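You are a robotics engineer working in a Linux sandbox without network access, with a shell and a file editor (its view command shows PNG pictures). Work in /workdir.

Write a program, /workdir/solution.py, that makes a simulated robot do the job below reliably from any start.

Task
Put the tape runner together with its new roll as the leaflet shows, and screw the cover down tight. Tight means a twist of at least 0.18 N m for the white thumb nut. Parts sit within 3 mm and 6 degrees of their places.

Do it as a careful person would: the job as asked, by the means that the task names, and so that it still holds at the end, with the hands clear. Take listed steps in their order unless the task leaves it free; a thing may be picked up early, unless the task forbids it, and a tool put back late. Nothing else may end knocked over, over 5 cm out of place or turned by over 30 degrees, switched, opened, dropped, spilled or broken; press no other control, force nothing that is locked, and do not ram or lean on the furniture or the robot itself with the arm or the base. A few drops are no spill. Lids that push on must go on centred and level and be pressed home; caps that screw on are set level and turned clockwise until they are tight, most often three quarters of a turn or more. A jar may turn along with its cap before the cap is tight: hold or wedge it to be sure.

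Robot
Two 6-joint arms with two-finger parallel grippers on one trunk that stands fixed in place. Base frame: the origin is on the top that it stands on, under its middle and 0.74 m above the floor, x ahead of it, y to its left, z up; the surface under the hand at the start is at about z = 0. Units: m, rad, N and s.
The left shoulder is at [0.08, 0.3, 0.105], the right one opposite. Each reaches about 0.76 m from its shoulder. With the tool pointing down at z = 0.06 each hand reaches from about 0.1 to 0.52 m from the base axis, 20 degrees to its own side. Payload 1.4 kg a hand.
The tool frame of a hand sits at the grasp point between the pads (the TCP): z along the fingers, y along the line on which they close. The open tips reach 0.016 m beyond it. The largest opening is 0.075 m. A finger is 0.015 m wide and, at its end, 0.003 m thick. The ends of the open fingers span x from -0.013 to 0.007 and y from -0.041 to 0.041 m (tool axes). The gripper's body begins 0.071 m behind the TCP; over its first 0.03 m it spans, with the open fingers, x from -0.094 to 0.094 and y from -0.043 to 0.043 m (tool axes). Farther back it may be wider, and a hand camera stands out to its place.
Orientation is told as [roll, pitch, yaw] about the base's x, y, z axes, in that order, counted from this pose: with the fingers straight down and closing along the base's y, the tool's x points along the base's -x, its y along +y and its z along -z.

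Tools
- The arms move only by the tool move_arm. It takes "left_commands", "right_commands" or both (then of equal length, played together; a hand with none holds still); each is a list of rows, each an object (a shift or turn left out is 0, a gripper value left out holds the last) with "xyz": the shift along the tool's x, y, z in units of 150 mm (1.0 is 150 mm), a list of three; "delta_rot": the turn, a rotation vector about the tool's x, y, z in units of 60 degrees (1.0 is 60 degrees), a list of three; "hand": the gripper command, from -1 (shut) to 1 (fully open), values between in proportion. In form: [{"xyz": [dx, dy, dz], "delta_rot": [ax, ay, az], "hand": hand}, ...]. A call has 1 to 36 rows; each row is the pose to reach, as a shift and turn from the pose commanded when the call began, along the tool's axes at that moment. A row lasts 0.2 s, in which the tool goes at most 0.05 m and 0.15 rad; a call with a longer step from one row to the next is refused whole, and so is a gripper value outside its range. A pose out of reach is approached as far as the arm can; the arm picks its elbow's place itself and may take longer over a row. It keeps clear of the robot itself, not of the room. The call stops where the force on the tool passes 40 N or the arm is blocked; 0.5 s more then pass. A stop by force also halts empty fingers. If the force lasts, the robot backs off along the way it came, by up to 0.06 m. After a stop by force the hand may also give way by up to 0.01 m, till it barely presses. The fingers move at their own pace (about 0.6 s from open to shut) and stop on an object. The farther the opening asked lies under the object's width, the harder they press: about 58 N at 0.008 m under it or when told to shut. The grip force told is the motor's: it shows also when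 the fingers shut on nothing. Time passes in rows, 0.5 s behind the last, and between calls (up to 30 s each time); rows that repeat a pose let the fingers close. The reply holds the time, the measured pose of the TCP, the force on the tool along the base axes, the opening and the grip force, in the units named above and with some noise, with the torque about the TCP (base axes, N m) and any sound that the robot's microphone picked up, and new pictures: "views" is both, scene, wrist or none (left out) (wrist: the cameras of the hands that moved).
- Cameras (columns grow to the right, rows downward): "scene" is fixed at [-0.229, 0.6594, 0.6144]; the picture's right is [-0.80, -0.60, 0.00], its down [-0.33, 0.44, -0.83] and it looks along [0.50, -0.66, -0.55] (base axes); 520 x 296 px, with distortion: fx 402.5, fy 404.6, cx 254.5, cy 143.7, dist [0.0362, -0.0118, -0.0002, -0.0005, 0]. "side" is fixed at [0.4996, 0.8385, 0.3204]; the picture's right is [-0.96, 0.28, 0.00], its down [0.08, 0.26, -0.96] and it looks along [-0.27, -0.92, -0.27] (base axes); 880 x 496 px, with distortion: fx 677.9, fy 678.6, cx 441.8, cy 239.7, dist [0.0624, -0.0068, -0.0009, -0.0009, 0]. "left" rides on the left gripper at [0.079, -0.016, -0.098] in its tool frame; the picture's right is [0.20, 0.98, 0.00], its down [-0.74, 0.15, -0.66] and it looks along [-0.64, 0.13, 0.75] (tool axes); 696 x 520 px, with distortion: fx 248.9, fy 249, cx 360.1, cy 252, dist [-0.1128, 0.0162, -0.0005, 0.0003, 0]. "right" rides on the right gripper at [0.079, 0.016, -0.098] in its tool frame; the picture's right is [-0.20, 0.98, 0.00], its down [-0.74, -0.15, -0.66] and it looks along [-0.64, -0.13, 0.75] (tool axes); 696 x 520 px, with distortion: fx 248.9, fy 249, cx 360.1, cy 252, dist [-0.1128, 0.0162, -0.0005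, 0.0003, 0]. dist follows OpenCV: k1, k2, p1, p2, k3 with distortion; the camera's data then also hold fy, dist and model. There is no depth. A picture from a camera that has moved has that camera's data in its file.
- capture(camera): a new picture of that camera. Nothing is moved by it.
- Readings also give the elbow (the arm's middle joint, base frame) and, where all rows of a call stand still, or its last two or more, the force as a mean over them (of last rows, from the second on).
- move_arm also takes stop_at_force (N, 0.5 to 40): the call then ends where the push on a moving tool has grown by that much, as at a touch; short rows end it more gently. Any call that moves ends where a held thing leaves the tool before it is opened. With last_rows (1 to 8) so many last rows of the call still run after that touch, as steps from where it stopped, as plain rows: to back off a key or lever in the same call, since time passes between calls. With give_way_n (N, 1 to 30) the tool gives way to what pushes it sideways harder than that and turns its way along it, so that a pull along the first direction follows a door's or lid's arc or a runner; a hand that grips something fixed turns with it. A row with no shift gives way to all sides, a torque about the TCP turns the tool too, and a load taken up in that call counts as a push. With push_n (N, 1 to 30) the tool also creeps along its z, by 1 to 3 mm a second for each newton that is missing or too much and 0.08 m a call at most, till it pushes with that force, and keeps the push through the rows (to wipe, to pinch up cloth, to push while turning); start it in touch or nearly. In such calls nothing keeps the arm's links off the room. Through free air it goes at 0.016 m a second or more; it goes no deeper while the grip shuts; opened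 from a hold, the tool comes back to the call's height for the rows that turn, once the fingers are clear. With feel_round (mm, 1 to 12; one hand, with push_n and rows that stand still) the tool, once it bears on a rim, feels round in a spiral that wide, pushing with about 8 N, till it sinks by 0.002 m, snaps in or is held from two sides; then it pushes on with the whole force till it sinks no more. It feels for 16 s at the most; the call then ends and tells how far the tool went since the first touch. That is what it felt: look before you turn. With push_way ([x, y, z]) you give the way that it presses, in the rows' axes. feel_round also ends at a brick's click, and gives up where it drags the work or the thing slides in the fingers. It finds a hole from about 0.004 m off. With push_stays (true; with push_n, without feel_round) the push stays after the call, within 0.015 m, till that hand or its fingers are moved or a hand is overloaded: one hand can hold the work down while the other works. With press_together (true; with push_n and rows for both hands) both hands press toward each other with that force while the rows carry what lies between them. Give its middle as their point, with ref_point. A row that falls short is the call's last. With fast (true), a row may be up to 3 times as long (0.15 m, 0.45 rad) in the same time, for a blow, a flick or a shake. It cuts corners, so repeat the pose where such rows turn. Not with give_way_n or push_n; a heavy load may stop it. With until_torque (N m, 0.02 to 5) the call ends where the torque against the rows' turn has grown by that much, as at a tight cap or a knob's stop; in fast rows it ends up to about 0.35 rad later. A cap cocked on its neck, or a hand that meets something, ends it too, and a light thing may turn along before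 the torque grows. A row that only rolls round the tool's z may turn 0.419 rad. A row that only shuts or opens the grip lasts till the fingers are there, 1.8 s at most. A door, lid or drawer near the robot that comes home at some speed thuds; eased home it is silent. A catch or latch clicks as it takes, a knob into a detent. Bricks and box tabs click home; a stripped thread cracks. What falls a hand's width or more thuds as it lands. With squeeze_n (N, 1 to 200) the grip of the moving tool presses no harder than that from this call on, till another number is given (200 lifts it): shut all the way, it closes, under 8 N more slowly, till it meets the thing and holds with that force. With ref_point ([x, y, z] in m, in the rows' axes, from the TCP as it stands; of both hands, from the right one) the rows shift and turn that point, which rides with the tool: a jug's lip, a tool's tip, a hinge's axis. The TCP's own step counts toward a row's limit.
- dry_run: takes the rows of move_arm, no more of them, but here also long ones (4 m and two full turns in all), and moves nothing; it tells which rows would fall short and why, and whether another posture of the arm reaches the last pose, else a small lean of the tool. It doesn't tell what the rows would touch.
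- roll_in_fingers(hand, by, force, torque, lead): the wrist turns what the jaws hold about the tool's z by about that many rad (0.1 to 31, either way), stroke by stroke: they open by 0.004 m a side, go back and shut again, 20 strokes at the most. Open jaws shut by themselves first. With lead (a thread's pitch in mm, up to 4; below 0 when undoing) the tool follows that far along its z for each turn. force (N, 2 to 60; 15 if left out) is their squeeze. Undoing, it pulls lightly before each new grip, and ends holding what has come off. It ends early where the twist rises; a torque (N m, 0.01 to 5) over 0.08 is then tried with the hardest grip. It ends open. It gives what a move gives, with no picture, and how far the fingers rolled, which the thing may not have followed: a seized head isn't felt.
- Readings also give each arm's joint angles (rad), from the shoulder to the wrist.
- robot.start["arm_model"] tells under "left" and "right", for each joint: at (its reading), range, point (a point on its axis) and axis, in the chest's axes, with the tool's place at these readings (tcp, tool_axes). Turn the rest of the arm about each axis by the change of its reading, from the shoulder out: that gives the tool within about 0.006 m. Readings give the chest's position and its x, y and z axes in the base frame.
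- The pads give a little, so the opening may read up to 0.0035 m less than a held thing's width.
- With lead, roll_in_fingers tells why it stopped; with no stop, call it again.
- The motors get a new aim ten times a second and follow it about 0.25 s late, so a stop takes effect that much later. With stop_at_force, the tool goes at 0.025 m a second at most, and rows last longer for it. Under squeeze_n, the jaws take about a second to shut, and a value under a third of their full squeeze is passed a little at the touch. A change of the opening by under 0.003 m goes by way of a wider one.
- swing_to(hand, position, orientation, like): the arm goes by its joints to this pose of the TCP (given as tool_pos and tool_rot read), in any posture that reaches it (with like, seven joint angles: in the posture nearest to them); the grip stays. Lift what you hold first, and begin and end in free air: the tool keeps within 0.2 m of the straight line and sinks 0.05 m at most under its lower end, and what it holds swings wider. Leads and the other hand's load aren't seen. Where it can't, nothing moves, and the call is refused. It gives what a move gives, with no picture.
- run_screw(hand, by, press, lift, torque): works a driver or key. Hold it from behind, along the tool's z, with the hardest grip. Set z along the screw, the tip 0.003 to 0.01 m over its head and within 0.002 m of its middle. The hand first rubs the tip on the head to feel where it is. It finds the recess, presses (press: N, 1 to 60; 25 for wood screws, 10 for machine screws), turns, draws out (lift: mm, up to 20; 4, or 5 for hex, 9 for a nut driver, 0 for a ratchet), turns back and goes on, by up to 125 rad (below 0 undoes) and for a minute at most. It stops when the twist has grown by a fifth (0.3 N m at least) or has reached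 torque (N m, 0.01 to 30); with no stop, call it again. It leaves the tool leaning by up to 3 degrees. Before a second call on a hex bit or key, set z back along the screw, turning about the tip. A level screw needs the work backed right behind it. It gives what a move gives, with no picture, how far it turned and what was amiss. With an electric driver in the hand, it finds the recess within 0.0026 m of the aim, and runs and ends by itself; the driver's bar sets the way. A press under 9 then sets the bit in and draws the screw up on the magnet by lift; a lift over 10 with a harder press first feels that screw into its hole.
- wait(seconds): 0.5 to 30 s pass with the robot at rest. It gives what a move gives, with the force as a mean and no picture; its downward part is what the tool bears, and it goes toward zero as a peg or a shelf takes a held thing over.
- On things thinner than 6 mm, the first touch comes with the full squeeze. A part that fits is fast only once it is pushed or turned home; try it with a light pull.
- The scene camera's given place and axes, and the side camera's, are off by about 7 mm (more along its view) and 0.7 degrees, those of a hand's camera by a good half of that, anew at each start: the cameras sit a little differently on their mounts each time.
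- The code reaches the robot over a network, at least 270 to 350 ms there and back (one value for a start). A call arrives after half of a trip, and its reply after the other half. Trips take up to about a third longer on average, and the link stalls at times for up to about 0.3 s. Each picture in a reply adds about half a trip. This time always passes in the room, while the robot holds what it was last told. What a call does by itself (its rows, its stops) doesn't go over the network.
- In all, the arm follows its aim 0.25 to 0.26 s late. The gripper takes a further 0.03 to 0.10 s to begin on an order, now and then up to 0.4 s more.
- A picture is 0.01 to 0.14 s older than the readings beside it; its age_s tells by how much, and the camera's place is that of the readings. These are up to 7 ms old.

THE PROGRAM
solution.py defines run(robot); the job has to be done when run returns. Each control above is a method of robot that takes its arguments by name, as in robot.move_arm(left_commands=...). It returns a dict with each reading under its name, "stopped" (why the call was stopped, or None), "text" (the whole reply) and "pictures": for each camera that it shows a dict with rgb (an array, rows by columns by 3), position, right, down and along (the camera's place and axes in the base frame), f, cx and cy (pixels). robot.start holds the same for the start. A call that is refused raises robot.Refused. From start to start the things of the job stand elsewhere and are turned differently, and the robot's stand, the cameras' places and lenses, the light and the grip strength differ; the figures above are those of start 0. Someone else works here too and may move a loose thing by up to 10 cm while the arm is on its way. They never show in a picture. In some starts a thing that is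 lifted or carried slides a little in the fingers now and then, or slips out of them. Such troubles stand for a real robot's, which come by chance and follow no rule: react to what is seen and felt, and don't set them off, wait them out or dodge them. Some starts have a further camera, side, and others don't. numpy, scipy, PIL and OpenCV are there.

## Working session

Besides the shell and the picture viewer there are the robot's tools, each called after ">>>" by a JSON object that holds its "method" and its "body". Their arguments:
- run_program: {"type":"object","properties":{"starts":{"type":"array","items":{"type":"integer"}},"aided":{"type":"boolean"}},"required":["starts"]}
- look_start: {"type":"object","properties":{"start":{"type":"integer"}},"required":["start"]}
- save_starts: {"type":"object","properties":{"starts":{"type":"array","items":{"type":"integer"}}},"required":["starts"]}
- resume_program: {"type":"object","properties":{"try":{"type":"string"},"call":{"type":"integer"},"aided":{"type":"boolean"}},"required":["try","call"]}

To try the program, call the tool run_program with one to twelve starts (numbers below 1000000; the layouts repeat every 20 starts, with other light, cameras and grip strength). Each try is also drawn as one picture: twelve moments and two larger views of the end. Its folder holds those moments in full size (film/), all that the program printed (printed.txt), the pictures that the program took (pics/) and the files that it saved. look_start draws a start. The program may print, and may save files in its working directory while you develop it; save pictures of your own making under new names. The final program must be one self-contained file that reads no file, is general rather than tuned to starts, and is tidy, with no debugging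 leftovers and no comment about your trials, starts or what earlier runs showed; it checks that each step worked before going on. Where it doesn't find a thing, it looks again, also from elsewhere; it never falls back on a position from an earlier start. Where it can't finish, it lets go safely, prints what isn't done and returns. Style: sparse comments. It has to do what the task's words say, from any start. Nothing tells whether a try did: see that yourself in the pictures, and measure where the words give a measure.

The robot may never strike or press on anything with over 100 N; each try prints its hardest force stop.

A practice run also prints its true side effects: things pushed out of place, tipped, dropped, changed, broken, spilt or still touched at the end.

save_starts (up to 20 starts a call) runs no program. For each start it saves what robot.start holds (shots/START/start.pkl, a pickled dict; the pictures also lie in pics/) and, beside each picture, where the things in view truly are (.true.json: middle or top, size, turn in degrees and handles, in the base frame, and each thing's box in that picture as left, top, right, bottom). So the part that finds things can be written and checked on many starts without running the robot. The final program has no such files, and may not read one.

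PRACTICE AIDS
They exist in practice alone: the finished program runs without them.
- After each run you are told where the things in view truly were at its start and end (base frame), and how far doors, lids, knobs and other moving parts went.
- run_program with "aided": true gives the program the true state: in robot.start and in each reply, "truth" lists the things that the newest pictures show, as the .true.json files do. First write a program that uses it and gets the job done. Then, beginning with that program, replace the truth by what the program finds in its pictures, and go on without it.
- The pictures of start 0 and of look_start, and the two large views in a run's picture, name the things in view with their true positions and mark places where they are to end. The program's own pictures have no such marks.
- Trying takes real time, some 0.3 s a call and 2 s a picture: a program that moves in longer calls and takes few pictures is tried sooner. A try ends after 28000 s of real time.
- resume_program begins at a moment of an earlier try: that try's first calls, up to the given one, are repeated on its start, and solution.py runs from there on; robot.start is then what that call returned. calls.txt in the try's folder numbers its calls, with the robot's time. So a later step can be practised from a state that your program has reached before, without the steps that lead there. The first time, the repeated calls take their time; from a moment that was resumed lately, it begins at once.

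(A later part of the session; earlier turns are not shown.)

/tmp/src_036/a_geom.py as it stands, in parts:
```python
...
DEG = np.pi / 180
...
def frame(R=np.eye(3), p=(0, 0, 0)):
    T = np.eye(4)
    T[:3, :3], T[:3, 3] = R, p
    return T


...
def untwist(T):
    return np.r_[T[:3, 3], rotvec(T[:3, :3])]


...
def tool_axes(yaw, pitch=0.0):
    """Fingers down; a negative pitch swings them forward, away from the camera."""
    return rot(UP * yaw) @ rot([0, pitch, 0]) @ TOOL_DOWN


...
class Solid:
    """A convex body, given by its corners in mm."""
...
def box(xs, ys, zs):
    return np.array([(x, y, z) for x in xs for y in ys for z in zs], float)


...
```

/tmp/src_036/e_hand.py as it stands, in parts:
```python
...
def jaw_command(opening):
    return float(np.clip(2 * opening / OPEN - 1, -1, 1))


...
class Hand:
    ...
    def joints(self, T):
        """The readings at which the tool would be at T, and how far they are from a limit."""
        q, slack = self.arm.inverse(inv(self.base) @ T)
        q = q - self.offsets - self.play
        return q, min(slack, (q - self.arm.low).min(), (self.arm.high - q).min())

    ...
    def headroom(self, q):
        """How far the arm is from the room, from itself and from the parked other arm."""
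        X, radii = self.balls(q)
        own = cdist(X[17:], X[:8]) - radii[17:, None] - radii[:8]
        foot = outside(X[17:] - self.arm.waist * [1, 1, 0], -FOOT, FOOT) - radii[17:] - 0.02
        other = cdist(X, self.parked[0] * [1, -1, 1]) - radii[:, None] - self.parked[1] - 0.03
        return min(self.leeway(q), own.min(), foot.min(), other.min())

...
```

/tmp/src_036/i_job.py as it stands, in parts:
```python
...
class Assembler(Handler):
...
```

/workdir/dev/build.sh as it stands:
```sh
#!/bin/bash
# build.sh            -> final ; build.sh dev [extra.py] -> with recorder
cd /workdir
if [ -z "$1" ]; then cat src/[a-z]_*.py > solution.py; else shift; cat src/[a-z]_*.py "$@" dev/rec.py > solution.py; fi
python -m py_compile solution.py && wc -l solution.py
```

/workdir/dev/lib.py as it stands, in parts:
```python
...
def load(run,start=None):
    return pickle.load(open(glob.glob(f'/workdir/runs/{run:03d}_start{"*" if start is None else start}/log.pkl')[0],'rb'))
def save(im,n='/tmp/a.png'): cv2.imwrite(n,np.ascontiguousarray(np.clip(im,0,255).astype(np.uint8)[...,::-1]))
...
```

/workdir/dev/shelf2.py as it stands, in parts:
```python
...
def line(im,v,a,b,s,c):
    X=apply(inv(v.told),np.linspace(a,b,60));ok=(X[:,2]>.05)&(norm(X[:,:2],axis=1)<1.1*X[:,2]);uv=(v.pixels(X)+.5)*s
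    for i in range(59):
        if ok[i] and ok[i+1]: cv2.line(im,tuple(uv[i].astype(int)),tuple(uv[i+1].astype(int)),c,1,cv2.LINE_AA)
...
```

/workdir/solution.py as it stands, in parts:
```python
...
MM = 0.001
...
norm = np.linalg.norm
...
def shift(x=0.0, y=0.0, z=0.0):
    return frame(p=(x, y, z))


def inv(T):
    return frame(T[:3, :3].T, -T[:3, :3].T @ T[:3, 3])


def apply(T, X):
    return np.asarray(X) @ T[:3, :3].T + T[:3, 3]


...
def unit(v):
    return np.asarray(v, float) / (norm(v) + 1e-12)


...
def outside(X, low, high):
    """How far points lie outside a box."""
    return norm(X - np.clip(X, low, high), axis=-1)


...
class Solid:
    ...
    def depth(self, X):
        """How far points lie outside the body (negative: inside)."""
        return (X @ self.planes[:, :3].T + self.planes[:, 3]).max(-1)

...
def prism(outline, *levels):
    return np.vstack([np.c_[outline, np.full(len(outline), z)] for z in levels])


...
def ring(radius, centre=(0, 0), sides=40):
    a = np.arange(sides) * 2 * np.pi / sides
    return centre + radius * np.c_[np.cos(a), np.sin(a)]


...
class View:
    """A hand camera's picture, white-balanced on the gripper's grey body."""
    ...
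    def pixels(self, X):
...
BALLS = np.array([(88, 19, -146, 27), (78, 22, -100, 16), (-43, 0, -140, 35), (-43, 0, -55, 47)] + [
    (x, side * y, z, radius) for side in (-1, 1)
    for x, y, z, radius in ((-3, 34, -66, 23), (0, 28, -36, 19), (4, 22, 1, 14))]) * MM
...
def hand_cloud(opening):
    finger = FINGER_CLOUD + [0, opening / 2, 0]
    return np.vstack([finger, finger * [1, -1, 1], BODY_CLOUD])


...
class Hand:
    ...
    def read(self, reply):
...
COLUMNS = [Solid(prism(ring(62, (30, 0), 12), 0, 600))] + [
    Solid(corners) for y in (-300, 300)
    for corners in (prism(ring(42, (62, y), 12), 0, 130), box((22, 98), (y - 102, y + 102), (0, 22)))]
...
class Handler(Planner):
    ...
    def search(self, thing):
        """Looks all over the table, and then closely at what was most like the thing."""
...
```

```bash
cd /workdir; export OMP_NUM_THREADS=1; cat > dev/expo.py <<'E'
import json,numpy as np,cv2,glob,re
from PIL import Image
def im(p): return np.array(Image.open(p).convert('RGB'))
out=[];seen=set()
for d in sorted(glob.glob('runs/*_start*'))+sorted(glob.glob('shots/*')):
    s=int(re.findall(r'\d+',d)[-1])
    if s in seen: continue
    for side in ('left','right'):
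        ps=sorted(glob.glob(d+f'/pics/000_{side}.png'))
        if not ps: continue
        seen.add(s);a=im(ps[0]);g=a[-45:-5,335:385].mean((0,1))
        out.append((s,side,g.mean().round(),np.median(a),(a.min(-1)>250).mean().round(2),(np.log(g[[0,2]]/g[1])).round(2),ps[0]))
out.sort(key=lambda r:-r[2])
print(len(seen),'starts')
for r in out[:14]: print(*r[:6])
print('..')
for r in out[-8:]: print(*r[:6])
for side in ('left','right'): print(side,np.percentile([r[2] for r in out if r[1]==side],[0,2,10,25,50,75,90,98,100]))
sel=out[:6]+out[-3:]+sorted(out,key=lambda r:r[5][0]-r[5][1])[:1]+sorted(out,key=lambda r:r[5][0]-r[5][1])[-2:]
ims=[cv2.putText(cv2.resize(im(r[6]),(400,300),interpolation=cv2.INTER_AREA),f'{r[0]} {r[1]}',(5,290),0,.6,(255,0,0),2) for r in sel]
Image.fromarray(np.vstack([np.hstack(ims[i:i+3]) for i in range(0,12,3)])).save('/tmp/a.png')
E
python dev/expo.py; cat dev/x7.py
```

```text
155 starts
217 left 116.0 255.0 0.74 [ 0.07 -0.04]
1043 left 86.0 253.0 0.36 [ 0.1  -0.03]
94 left 85.0 240.0 0.37 [0.04 0.01]
12 left 74.0 207.0 0.0 [ 0.12 -0.01]
50 left 73.0 217.0 0.22 [ 0.1 -0. ]
40 left 72.0 214.0 0.12 [ 0.08 -0.02]
75 left 72.0 206.0 0.01 [ 0.1  -0.08]
224 left 71.0 222.0 0.23 [0.05 0.04]
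42 left 70.0 212.0 0.19 [0.08 0.02]
1011 left 69.0 198.0 0.07 [0.08 0.03]
1015 left 69.0 211.0 0.09 [ 0.12 -0.01]
114 left 68.0 216.0 0.0 [ 0.11 -0.06]
1059 left 68.0 192.0 0.05 [0.02 0.04]
91 left 67.0 207.0 0.15 [0.06 0.05]
..
218 right 32.0 137.0 0.0 [ 0.09 -0.02]
91 right 31.0 151.0 0.0 [0.06 0.02]
1012 right 31.0 149.0 0.0 [ 0.12 -0.01]
71 right 30.0 178.0 0.0 [ 0.12 -0.07]
1054 left 30.0 103.0 0.0 [0.04 0.05]
206 right 29.0 125.0 0.0 [0.02 0.02]
1000 right 28.0 124.0 0.0 [0.13 0.01]
1004 right 27.0 118.0 0.0 [ 0.15 -0.09]
left [ 30.    40.    44.4   48.    54.    59.    65.    73.92 116.  ]
right [27.   30.08 35.   40.   43.   48.   53.   56.   58.  ]
def run(robot):
    import re
    sc=resumed(robot,'012_start0',154)
    L,R=sc.hands
    for h in sc.hands: h.read(robot._r.start);h.aim=h.reading
    L.follow(L.arc(L.pose,frame(tool_axes(15*DEG),(.2,.34,.14))))
    rng=np.random.default_rng(0);out=[]
    row=lambda T:(lambda s:{"xyz":(s[:3]/.15).tolist(),"delta_rot":(s[3:]/(60*DEG)).tolist()})(untwist(inv(L.aim)@T))
    while len(out)<90:
        Rr=tool_axes(rng.uniform(-130,20)*DEG,rng.uniform(-50,0)*DEG);b=R.reading[:3,3]*[1,1,0]+[rng.uniform(-.06,.06),0,rng.uniform(.02,.12)]
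        az=rng.uniform(50,130)*DEG;a=b+.26*np.array([np.cos(az),np.sin(az),0]);A,B=frame(Rr,a),frame(Rr,b)
        if min(L.arm.inverse(T)[1] for T in (A,frame(Rr,(a+b)/2),frame(Rr,.2*a+.8*b)))<.1: continue
        r=robot._r.dry_run(left_commands=[row(A),row(B)]);out.append((A,B,r['text']))
    _pickle.dump((out,R.reading,R.opening),open('probe.pkl','wb'))
    for o in out[:8]: print(' ',o[2])
```

View /tmp/a.png

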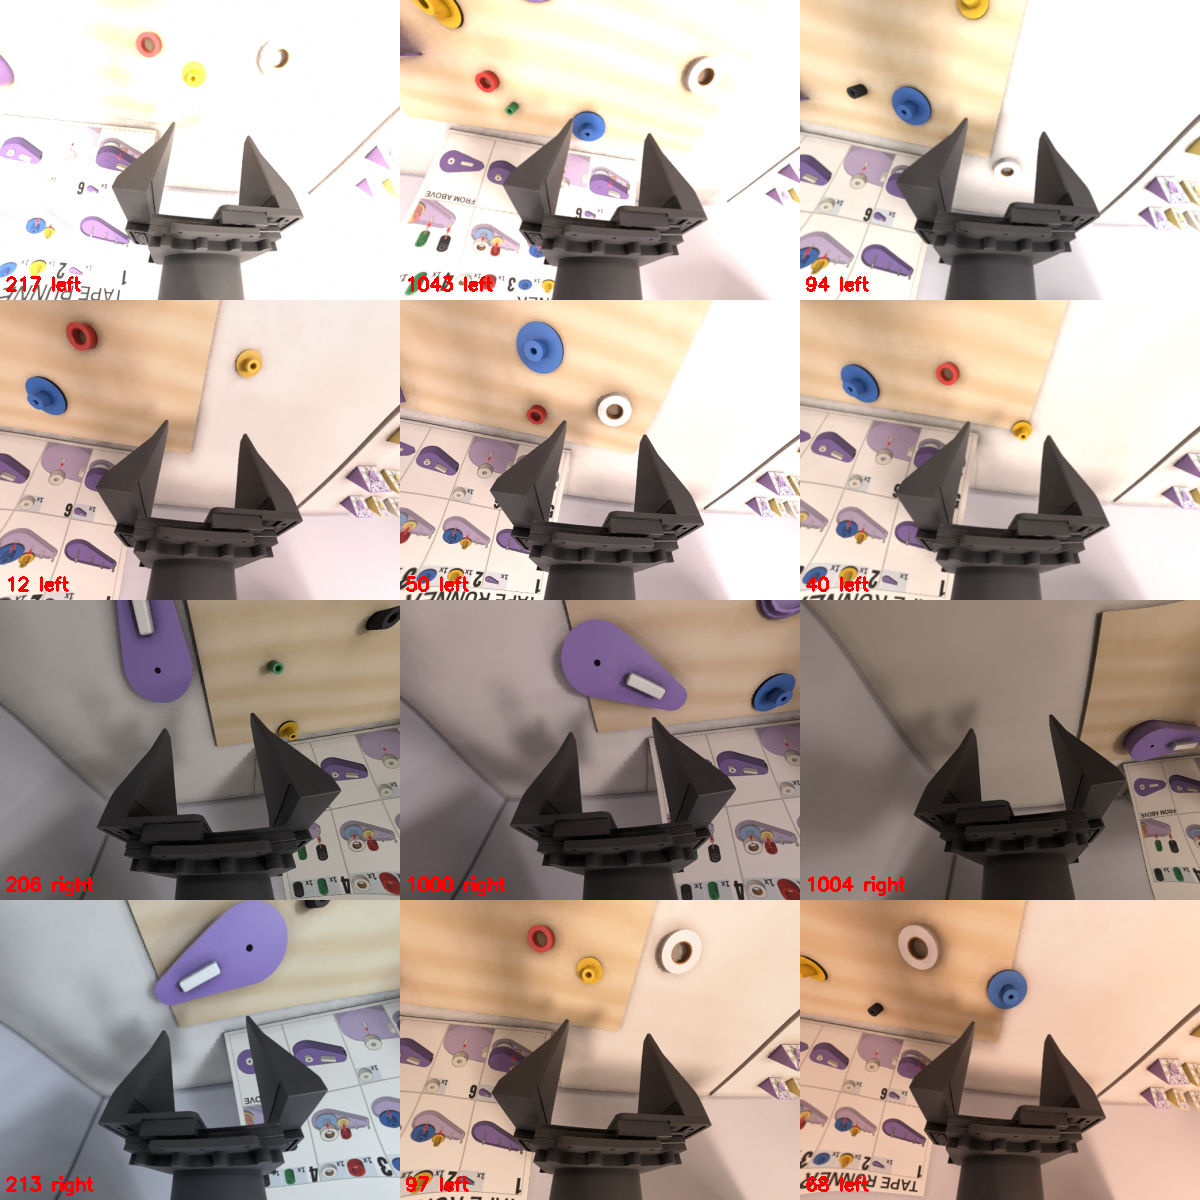

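```bash
cd /workdir; cat runs/022_start47/solution.py | sed -n '/^def run(robot):/,$p' | sed -n '12,60p'; python - <<'E'
import pickle
out,_=pickle.load(open('/workdir/runs/022_start47/dry.pkl','rb'))
for o in out[:3]: print(o[2])
E
```

```text
        if job.tight or setbacks > 6:
            break
    job.stand_clear()
    if job.tight:
        print("The tape runner is put together and its cover is screwed down tight.")
    else:
        left = [part.name for part in job.parts[job.fitted:]]
        print("Not done:", ", ".join(left + ["tightening the thumb nut"]))


def run(robot):
    import re
    sc=resumed(robot,'020_start47',153)
    h=sc.hands[1];out=[];rng=np.random.default_rng(1)
    for k in range(900):
        az=rng.uniform(-50,85)*DEG;p=rng.uniform(-25,42)*DEG;y=rng.uniform(-95,95)*DEG;z=rng.choice([.012,.02,.035,.05,.07,.1]);op=rng.choice([.025,.04,.075])
        R=tool_axes(az+y,p)
        if k%3==0: R=rot(np.array([-np.sin(az),np.cos(az),0])*rng.uniform(0,20)*DEG)@tool_axes(az+y,p*.6)
        way=[frame(R,np.r_[h.arm.waist[:2]+r*np.array([np.cos(az),np.sin(az)]),z]) for r in np.linspace(.24,.03,36)]
        if h.arm.inverse(way[0])[1]<.03: continue
        rows=[]
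        for X in way:
            st=untwist(inv(h.aim)@X)
            rows.append({"xyz": (st[:3] / 0.15).tolist(), "delta_rot": (st[3:] / (60 * DEG)).tolist(),'hand':jaw_command(op)})
        try: r=robot._r.dry_run(right_commands=rows)
        except robot.Refused as e: print('#',e);continue
        out.append((way,op,r['text']))
    _pickle.dump((out,h.arm.home),open('dry.pkl','wb'))


# ---- dev recorder
import pickle as _pickle, traceback as _tb, time as _time, sys as _sys
np.set_printoptions(precision=1,suppress=True,linewidth=200)
def _dump(sc):
    names={id(x):x.name for x in sc.things+[sc.board]};names.update({id(h):h.side for h in sc.hands});names[id(None)]=None
    return dict(cov=sc.filter.covariance.astype(np.float64).copy(),
        hands=[dict(offsets=h.offsets,play=h.play,base=h.base,q=h.q,aim=h.aim,mount=h.mount,load=names[id(h.load)],reply={k:v for k,v in h.reply.items() if k not in('pictures','truth','text')}) for h in sc.hands],
        things=[dict(parent=names[id(t.parent)],local=t.local,known=t.known,resting=t.resting,stale=t.stale) for t in sc.things+[sc.board]],
        extra={k:v for k,v in vars(sc).items() if isinstance(v,(bool,int,float,np.bool_,np.ndarray)) or k=='reserved'})
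def _restore(sc,d):
    by={x.name:x for x in sc.things+[sc.board]};by.update({h.side:h for h in sc.hands});by[None]=None
    for h,s in zip(sc.hands,d['hands']):
        h.read(s['reply']);h.offsets,h.play,h.base,h.q,h.mount,h.load=s['offsets'],s['play'],s['base'],s['q'],s['mount'],by[s['load']];h.nudge(np.zeros(18));h.aim=s.get('aim',h.reading)
    for t,s in zip(sc.things+[sc.board],d['things']):
        t.parent,t.local,t.known,t.resting=by[s['parent']],s['local'],s['known'],s['resting'];t.stale=s.get('stale',False)
    sc.filter.covariance=d['cov'].copy();vars(sc).update(d['extra'])
class _Rec:
    def __init__(s, robot):
        s._r=robot; s.start=robot.start; s.Refused=robot.Refused; s.log=[('start',{},s._strip(robot.start))]; s.n=0; s.states={}; s.sc=None
right hand would fall short: row 27, 28, 29, 30, 31, 32, 33, 34, 35, 36 (row 27: the arm would meet the robot's body; short by 0.005 m and 0.0 rad; no clear posture reaches the last pose from here)
right hand would fall short: row 30, 31, 32, 33, 34, 35, 36 (row 30: the arm would meet the robot's body; short by 0.006 m and 0.0 rad; no clear posture reaches the last pose from here)
right hand would fall short: row 26, 27, 28, 29, 30, 31, 32, 33, 34, 35, 36 (row 26: the arm would meet the robot's body; short by 0.007 m and 0.0 rad; no clear posture reaches the last pose from here)
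```

```bash
cd /workdir; export OMP_NUM_THREADS=1; python - <<'E'
import json,numpy as np,cv2,glob
from PIL import Image
exec(open('solution.py').read())
ims=[]
for s,cam in ((1000,'side'),(1000,'scene'),(1003,'side'),(1016,'scene'),(1016,'side'),(1007,'scene')):
    p=f'shots/{s}/pics/000_{cam}'
    d=json.load(open(p+'.json'));d['rgb']=np.array(Image.open(p+'.png').convert('RGB'));v=View(d)
    k=3;a=cv2.resize(d['rgb'],None,fx=k,fy=k,interpolation=cv2.INTER_CUBIC)
    for z in (0,50,100,200,300):
        X=prism(ring(62,(30,0),40),z)*MM;uv=v.pixels(apply(inv(v.told),X))
        cv2.polylines(a,[(uv*k).astype(np.int32)],True,(255,0,0),1,cv2.LINE_AA)
    c=v.pixels(apply(inv(v.told),np.array([[.03,0,.1]])))[0]*k
    ims.append(cv2.warpAffine(a,np.array([[1,0,210-c[0]],[0,1,280-c[1]]]),(420,560)))
Image.fromarray(np.vstack([np.hstack(ims[:3]),np.hstack(ims[3:])])).save('/tmp/a.png')
E
```

```text
(no output)
```

View /tmp/a.png

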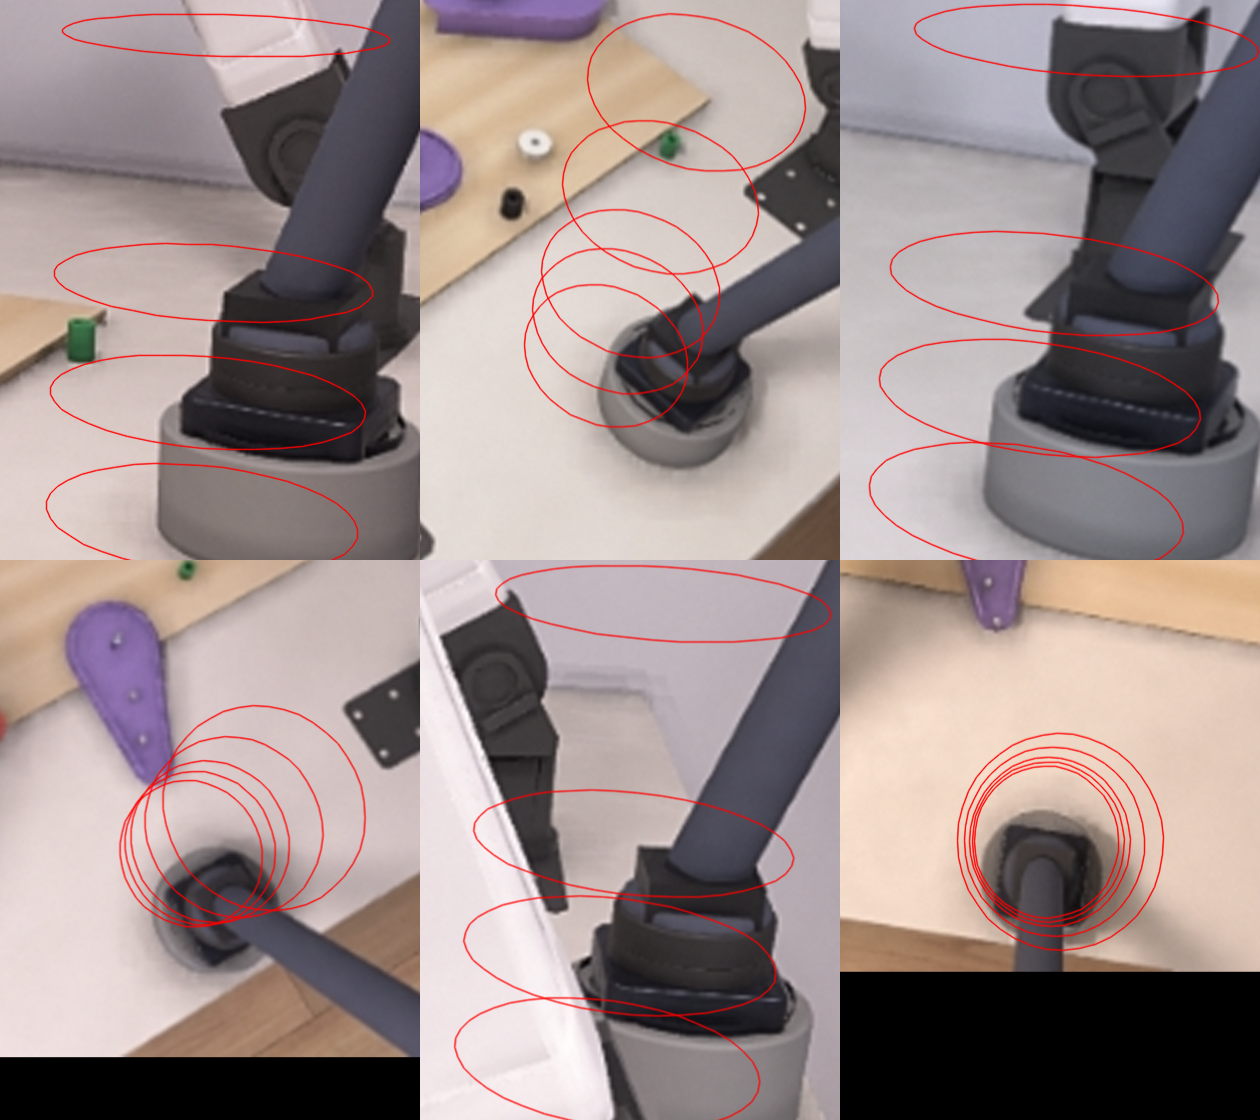

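```bash
cd /workdir; cat > dev/x_trunk.py <<'E'

def run(robot):
    sc=Assembler(robot);out=[];rng=np.random.default_rng(1)
    while len(out)<500:
        h=sc.hands[rng.integers(2)]
        az=rng.uniform(-35,75)*DEG*h.mirror;z=rng.choice([.012,.02,.035,.05,.07,.1,.14]);op=rng.choice([.025,.04,.075])
        R=tool_axes(rng.uniform(-170,20)*DEG*h.mirror,rng.uniform(-35,35)*DEG)
        way=[frame(R,np.r_[r*np.array([np.cos(az),np.sin(az)]),z]) for r in np.linspace(.21,.0,36)]
        if min(min(h.joints(T)[1]-.03,h.headroom(h.joints(T)[0])) for T in way[:27:3])<0: continue
        rows=[]
        for X in way:
            st=untwist(inv(h.aim)@X)
            rows.append({"xyz": (st[:3] / 0.15).tolist(), "delta_rot": (st[3:] / (60 * DEG)).tolist(),'hand':jaw_command(op)})
        try: r=robot._r.dry_run(**{h.side+'_commands':rows})
        except robot.Refused as e: print('#',e);out.append(None);continue
        out.append((h.side,way,op,r['text']))
    _pickle.dump(out,open('dry.pkl','wb'))
E
dev/build.sh dev dev/x_trunk.py
```

```text
2305 solution.py
```

>>> {"method": "run_program", "body": {"starts": [216], "aided": true}}

```text
start 216: the program ran to its end; ended at 205 s after 500 calls; force stops 0; side effects: none; picture: runs/040_start216/film.png
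truly, at the start (base frame, m): tape runner case middle [0.197, -0.037, 0.031], turned -12.0 degrees; large drive wheel middle [0.214, 0.279, 0.019], turned -28.0 degrees; small drive wheel middle [0.444, 0.103, 0.021], turned 36.0 degrees; new tape roll middle [0.355, 0.186, 0.016], turned 84.0 degrees; red winding spool middle [0.231, 0.089, 0.016], turned -168.0 degrees; black nose roller middle [0.241, -0.315, 0.01], turned 21.0 degrees; green guide roller middle [0.27, -0.144, 0.018], turned -91.0 degrees; tape runner cover middle [0.445, -0.071, 0.031], turned -90.0 degrees; white thumb nut middle [0.342, -0.147, 0.015], turned -118.0 degrees; runner project board middle [0.37, 0.04, 0.004], turned -90.0 degrees; leaflet middle [0.634, 0.102, 0.133], turned -91.0 degrees
truly, at the end (base frame, m): tape runner case middle [0.197, -0.037, 0.031], turned -12.0 degrees; large drive wheel middle [0.214, 0.279, 0.019], turned -28.0 degrees; small drive wheel middle [0.444, 0.103, 0.021], turned 36.0 degrees; new tape roll middle [0.355, 0.186, 0.016], turned 84.0 degrees; red winding spool middle [0.231, 0.089, 0.016], turned -168.0 degrees; black nose roller middle [0.241, -0.315, 0.01], turned 21.0 degrees; green guide roller middle [0.27, -0.144, 0.018], turned -91.0 degrees; tape runner cover middle [0.445, -0.071, 0.031], turned -90.0 degrees; white thumb nut middle [0.342, -0.147, 0.015], turned -118.0 degrees; runner project board middle [0.37, 0.04, 0.004], turned -90.0 degrees; leaflet middle [0.634, 0.102, 0.133], turned -91.0 degrees

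calls 0 pics 0 cpu 10
```

```bash
cd /workdir; export OMP_NUM_THREADS=1; cp /tmp/solution_036.py solution.py; cat > dev/fittrunk.py <<'E'
exec(open('/workdir/dev/lib.py').read())
import re,collections
np.set_printoptions(precision=1,suppress=True,linewidth=200)
out=pickle.load(open('/workdir/runs/040_start216/dry.pkl','rb'))
why=collections.Counter();S=[];free=[]
for o in out:
    if o is None: why['refused']+=1;continue
    side,way,op,t=o
    m=re.search(r'\(row (\d+): ([^;]*); short by ([\d.]+) m and ([\d.]+)',t)
    if not m: why['ok']+=1;free.append((side,way[-1],op));continue
    k=int(m[1])-1;why[m[2],k==0]+=1
    if k==0: continue
    d=unit(way[0][:3,3]-way[1][:3,3]);T=shift(*d*min(float(m[3]),.006))@way[k]
    (S if 'body' in m[2] else free).append((side,T,op))
print(why)
def balls(side,T): return apply(T,BALLS[:,:3]*[1,-1 if side=='left' else 1,1])
X=np.array([balls(s,T) for s,T,_ in S])
from scipy.optimize import least_squares
def seg(X,a,b):
    d=b-a;t=np.clip(((X-a)*d).sum(-1)/(d@d),0,1);return norm(X-a-t[...,None]*d,axis=-1)
def model(p,X=X):
    p=p*MM
    d=np.stack([outside(X,np.array([-.2,-p[1],-1]),p[:3])-p[3],seg(X,np.array([p[4],0,.1]),np.array([p[5],0,.4]))-p[6]],-1)-BALLS[:,3,None]
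    return d.reshape(len(d),-1)*1000
p0=np.array([40,50,60,20,0,-100,50.])
r=least_squares(lambda p:np.r_[model(p).min(1),.05*(p-p0)],p0,loss='soft_l1',f_scale=2);print(r.x)
e=model(r.x);w=e.argmin(1);e=e.min(1);print(np.percentile(e,[0,2,10,25,50,75,90,98,100]))
for key in np.unique(w): m=w==key;print(key//2,key%2,m.sum(),np.percentile(e[m],[0,25,50,75,100]))
old=np.array([COLUMNS[0].depth(apply(T,hand_cloud(op))).min() for s,T,op in S])*1000
print('model gap at the stop',np.percentile(old,[0,2,10,25,50,75,90,98,100]))
for z in (.012,.02,.035,.05,.07,.1,.14):
    m=np.array([abs(T[2,3]-z)<1e-6 for s,T,op in S])
    if m.any(): print(z,m.sum(),np.percentile(old[m],[0,50,100]),np.percentile([norm(T[:2,3])*1000 for (s,T,op),k in zip(S,m) if k],[0,50,100]))
pickle.dump((S,free),open('/tmp/trunk.pkl','wb'))
E
python dev/fittrunk.py
```

```text
Counter({("the arm would meet the robot's body", False): 495, ("the arm would meet the robot's body", True): 5})
[  76.    43.6   68.6  -17.    53.5 -106.    -8.2]
[-30.6 -19.   -9.3  -3.6  -0.    3.8   9.7  23.5  30.3]
0 1 40 [-16.   -8.5  -0.7   5.8  30.1]
1 0 23 [ 1.   1.3  4.5 12.3 24.4]
1 1 9 [-5.8 -4.3  3.2 14.7 30.3]
2 0 1 [23.4 23.4 23.4 23.4 23.4]
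2 1 3 [ 1.7  4.6  7.6 12.3 17. ]
3 0 135 [-27.9  -7.   -1.6   3.8  26.7]
3 1 77 [-30.6  -8.1  -0.5   5.4  21.1]
4 1 3 [-5.9 -4.2 -2.6 -1.9 -1.3]
5 0 8 [-2.  -2.  -2.  -0.3 27.5]
5 1 5 [-2.7 -1.8  4.6  6.4 24.1]
6 0 1 [3. 3. 3. 3. 3.]
6 1 2 [3.2 3.9 4.6 5.3 6. ]
7 0 10 [-4.6 -4.  -2.5  0.1 14.2]
7 1 39 [-11.3  -4.2   0.2   2.5  23.7]
8 0 71 [-2.  -2.  -2.  -0.2  5.8]
8 1 18 [-9.7 -3.   0.2  1.8  6.6]
9 0 38 [ 3.   3.   3.   3.9 13.5]
9 1 12 [-3.6 -0.9  1.4  4.6  8.7]
model gap at the stop [-59.8 -59.4 -58.2 -56.4 -52.3 -41.7 -31.9 -24.3 -11.5]
0.012 88 [-59.4 -41.2 -11.5] [ 66. 118. 202.]
0.02 81 [-59.3 -45.5 -21.2] [ 77. 108. 180.]
0.035 72 [-59.4 -47.  -26.5] [ 72. 102. 185.]
0.05 79 [-59.6 -51.7 -19.7] [ 66.  96. 186.]
0.07 67 [-59.5 -54.8 -36.9] [ 42.  90. 162.]
0.1 58 [-59.8 -56.9 -42. ] [ 35.  76. 156.]
0.14 50 [-59.5 -57.2 -44.6] [ 12.  53. 138.]
```

```bash
cd /workdir; export OMP_NUM_THREADS=1; cat >> dev/fittrunk.py <<'E'
print('---')
def model(p,X=X):
    p=p*MM
    d=np.stack([outside(X,np.array([-.2,-p[1],-1]),p[:3])-p[3],seg(X,np.array([p[4],0,.1]),np.array([p[5],0,.4]))-p[6],
      np.hypot(np.maximum(norm(X[...,:2]-[p[7],0],axis=-1)-p[8],0),np.maximum(X[...,2]-p[9],0))-p[10]],-1)-BALLS[:,3,None]
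    return d.reshape(len(d),-1)*1000
p0=np.array([20,35,80,20,-10,-100,40.,-10,55,40,20]);best=None;rng=np.random.default_rng(0)
for k in range(30):
    r=least_squares(lambda p:np.r_[model(p).min(1),.05*(p-p0)],p0+rng.normal(0,10,11),loss='soft_l1',f_scale=2)
    if best is None or r.cost<best.cost: best=r
print(best.x,best.cost)
e=model(best.x);w=e.argmin(1);e=e.min(1);print(np.percentile(e,[0,2,10,25,50,75,90,98,100]))
for key in np.unique(w): m=w==key;print(key//3,key%3,m.sum(),np.percentile(e[m],[0,25,50,75,100]))
C=[apply(T,hand_cloud(op)) for s,T,op in S]
for name,sol in {'a':Solid(np.vstack([prism(ring(75,(-10,0),16),0,100),prism(ring(50,(-160,0),16),500)])),
  'b':Solid(np.vstack([prism(ring(80,(-10,0),16),0,100),prism(ring(50,(-160,0),16),500)])),
  'c':Solid(np.vstack([prism(ring(85,(-12,0),16),0,70),prism(ring(60,(-140,0),16),500)])),
  'd':Solid(np.vstack([box((-80,70),(-75,75),(0,70)),prism(ring(60,(-140,0),16),500)]))}.items():
    g=np.array([sol.depth(c).min() for c in C])*1000;print(name,np.percentile(g,[0,2,10,25,50,75,90,98,100]))
E
python dev/fittrunk.py | sed -n '/---/,$p'
```

```text
---
[  12.2   25.1   66.9   -1.7  -17.2 -101.2    0.8   35.3  156.2  209.6  -47. ] 28.787482238558667
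[-0.1 -0.  -0.  -0.  -0.  -0.  -0.  -0.   0.1]
0 0 1 [-0. -0. -0. -0. -0.]
0 1 2 [-0.1 -0.  -0.  -0.  -0. ]
3 0 2 [-0. -0. -0. -0. -0.]
3 2 490 [-0.  -0.  -0.  -0.   0.1]
a [-72.  -66.6 -52.9 -42.3 -30.6 -18.2 -10.2  -3.9   5.6]
b [-76.2 -70.9 -57.2 -46.3 -34.8 -22.6 -15.   -8.8   0.7]
c [-78.6 -73.8 -56.8 -45.8 -32.7 -22.3 -12.6  -8.3  -2.2]
d [-72.7 -68.9 -56.6 -47.7 -36.4 -26.6 -18.5 -10.8  -6. ]
```

```bash
cd /workdir; export OMP_NUM_THREADS=1; cat > dev/fittrunk2.py <<'E'
exec(open('/workdir/dev/lib.py').read())
from scipy.optimize import least_squares
np.set_printoptions(precision=1,suppress=True,linewidth=200)
S,free=pickle.load(open('/tmp/trunk.pkl','rb'))
def balls(side,T): return apply(T,BALLS[:,:3]*[1,-1 if side=='left' else 1,1])
X=np.array([balls(s,T) for s,T,_ in S])
def seg(X,a,b):
    d=b-a;t=np.clip(((X-a)*d).sum(-1)/(d@d),0,1);return norm(X-a-t[...,None]*d,axis=-1)
def model(p,X=X):
    p=p*MM
    d=np.stack([outside(X,np.array([-.2,-p[1],-1]),p[:3])-.02,seg(X,np.array([p[3],0,.1]),np.array([p[4],0,.4]))-p[5],
      np.hypot(np.maximum(norm(X[...,:2]-[p[6],0],axis=-1)-p[7],0),np.maximum(X[...,2]-p[8],0))-.02],-1)-BALLS[:,3,None]
    return d.reshape(len(d),-1)*1000
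p0=np.array([20,35,80,-10,-100,40.,-10,55,40]);best=None;rng=np.random.default_rng(0)
for k in range(30):
    r=least_squares(lambda p:np.r_[model(p).min(1),.05*(p-p0)],p0+rng.normal(0,10,9),loss='soft_l1',f_scale=2)
    if best is None or r.cost<best.cost: best=r
print(best.x,best.cost)
e=model(best.x);w=e.argmin(1);e=e.min(1);print(np.percentile(e,[0,2,10,25,50,75,90,98,100]))
for key in np.unique(w): m=w==key;print(key//3,key%3,m.sum(),np.percentile(e[m],[0,25,50,75,100]))
C=[apply(T,hand_cloud(op)) for s,T,op in S]
im=np.full((600,1200,3),255,np.uint8)
P=np.vstack(C)*1000
for p in P[(abs(P[:,1])<12)]: cv2.circle(im,(int(300+2*p[0]),int(590-2*p[2])),1,(0,0,0))
for p in P[(P[:,2]<45)][::3]: cv2.circle(im,(int(900+2*p[0]),int(300-2*p[1])),1,(0,0,0))
cv2.line(im,(300,0),(300,600),(255,0,0));cv2.circle(im,(880,300),110,(255,0,0))
for x in (50,100): cv2.line(im,(300+2*x,0),(300+2*x,600),(0,160,0));cv2.line(im,(900+2*x,0),(900+2*x,600),(0,160,0))
save(im)
E
python dev/fittrunk2.py
```

```text
[  26.3   37.3   39.4   66.6 -152.    -8.1   74.9  104.2  -22.8] 4885.487277136324
[-37.1 -17.7 -10.5  -4.3  -0.1   5.3  10.   20.1  29.7]
0 1 37 [-14.1  -4.8   1.   10.5  29.7]
1 0 15 [-9.7 -5.4 -0.7  4.7 16.5]
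1 1 8 [-7.2 -3.4  1.5  8.4 17.5]
2 1 1 [5.7 5.7 5.7 5.7 5.7]
3 0 35 [-17.5  -8.3  -1.4   5.4  24.5]
3 1 135 [-37.1  -8.2  -1.3   5.5  21.4]
3 2 18 [-9.7 -8.3 -3.6  3.3 29.3]
4 1 3 [-11.7  -7.1  -2.5  13.   28.6]
5 0 5 [-5.3 -2.3 -0.3  2.   4.3]
5 1 6 [-7.2 -2.7  2.4  3.5  4.5]
6 0 3 [-4.3 -2.7 -1.1 -0.7 -0.4]
6 1 2 [ 0.8  3.6  6.5  9.3 12.1]
6 2 69 [-2.1 -1.  -0.3  6.   9.2]
7 1 69 [-13.4  -5.3   0.4   4.1  21.4]
8 0 27 [-12.   -1.4   1.    5.5  10.7]
8 1 23 [-8.4 -1.9  0.5  1.8 16.3]
9 0 24 [-15.4  -3.9  -1.2   1.6  13.8]
9 1 9 [-1.7  1.8  5.1  6.5  7.6]
9 2 6 [-1.7 -0.9  3.5  6.1  9.3]
```

View /tmp/a.png

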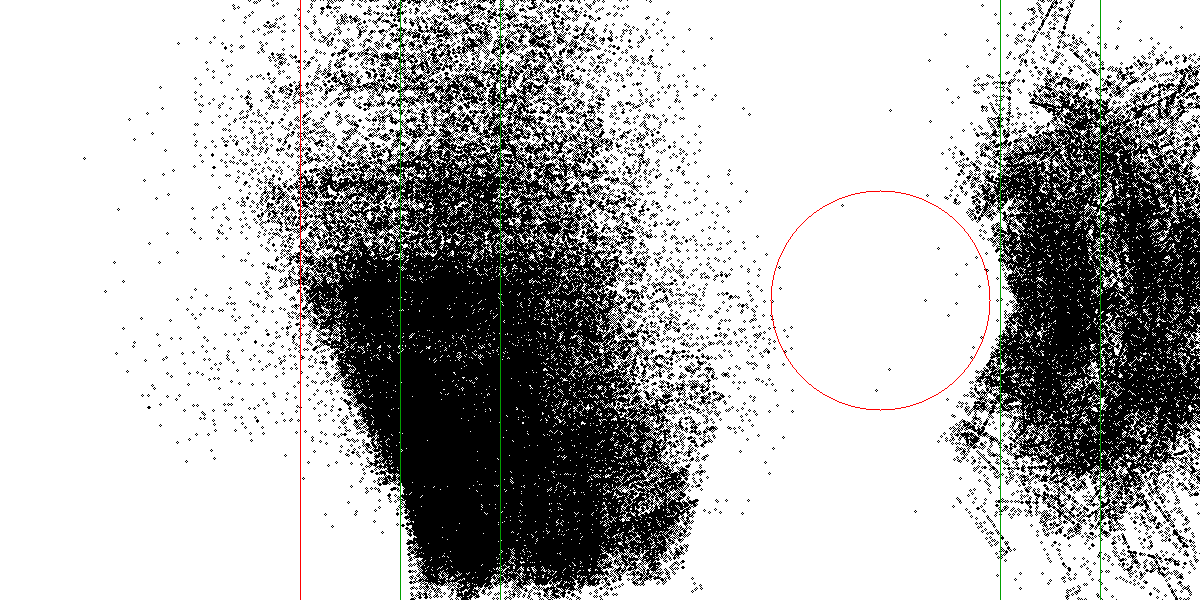

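```bash
cd /workdir; export OMP_NUM_THREADS=1; cat dev/ed.py; grep -n "\.grip\b" src/*.py | grep -v "hand.grip(\|self.grip(" ; python - <<'E'
exec(open('/workdir/dev/lib.py').read())
np.set_printoptions(precision=1,suppress=True,linewidth=200)
S,free=pickle.load(open('/tmp/trunk.pkl','rb'))
C=[apply(T,hand_cloud(op)) for s,T,op in S]
for r,h,x,r2 in ((78,70,-150,50),(78,100,-150,50),(80,70,-130,50),(80,80,-150,60),(82,60,-150,60)):
    sol=Solid(np.vstack([prism(ring(r,(-10,0),16),0,h),prism(ring(r2,(x,0),16),500)]))
    g=np.array([sol.depth(c).min() for c in C])*1000;print(r,h,x,r2,np.percentile(g,[50,75,90,98,99,100]))
E
```

```text
def edit(f,*pairs):
    s=open('/workdir/src/'+f).read()
    for a,b in zip(pairs[::2],pairs[1::2]):
        assert a in s,(f,a)
        s=s.replace(a,b)
    open('/workdir/src/'+f,'w').write(s)
def between(f,a,b,new):
    s=open('/workdir/src/'+f).read();i=s.index(a);j=s.index(b,i) if b else len(s)
    open('/workdir/src/'+f,'w').write(s[:i]+new+s[j:])
src/b_shapes.py:157:        self.grip, self.width = np.array(grip) * MM, width * MM
src/g_plan.py:29:    point = shape.grip if abs(pitch) < 130 * DEG else apply(shape.flip, shape.grip)
src/h_skills.py:149:        across, grip = thing.local[1, :3], thing.shape.grip
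78 70 -150 50 [-26.4 -15.1  -7.3  -3.2  -2.2   2.7]
78 100 -150 50 [-33.8 -21.3 -13.2  -6.8  -3.6   2.7]
80 70 -130 50 [-30.3 -19.   -9.9  -5.5  -4.7   0.7]
80 80 -150 60 [-32.  -20.4 -12.1  -6.9  -5.5   0.7]
82 60 -150 60 [-28.  -17.4  -8.4  -4.3  -3.8  -1.3]
```

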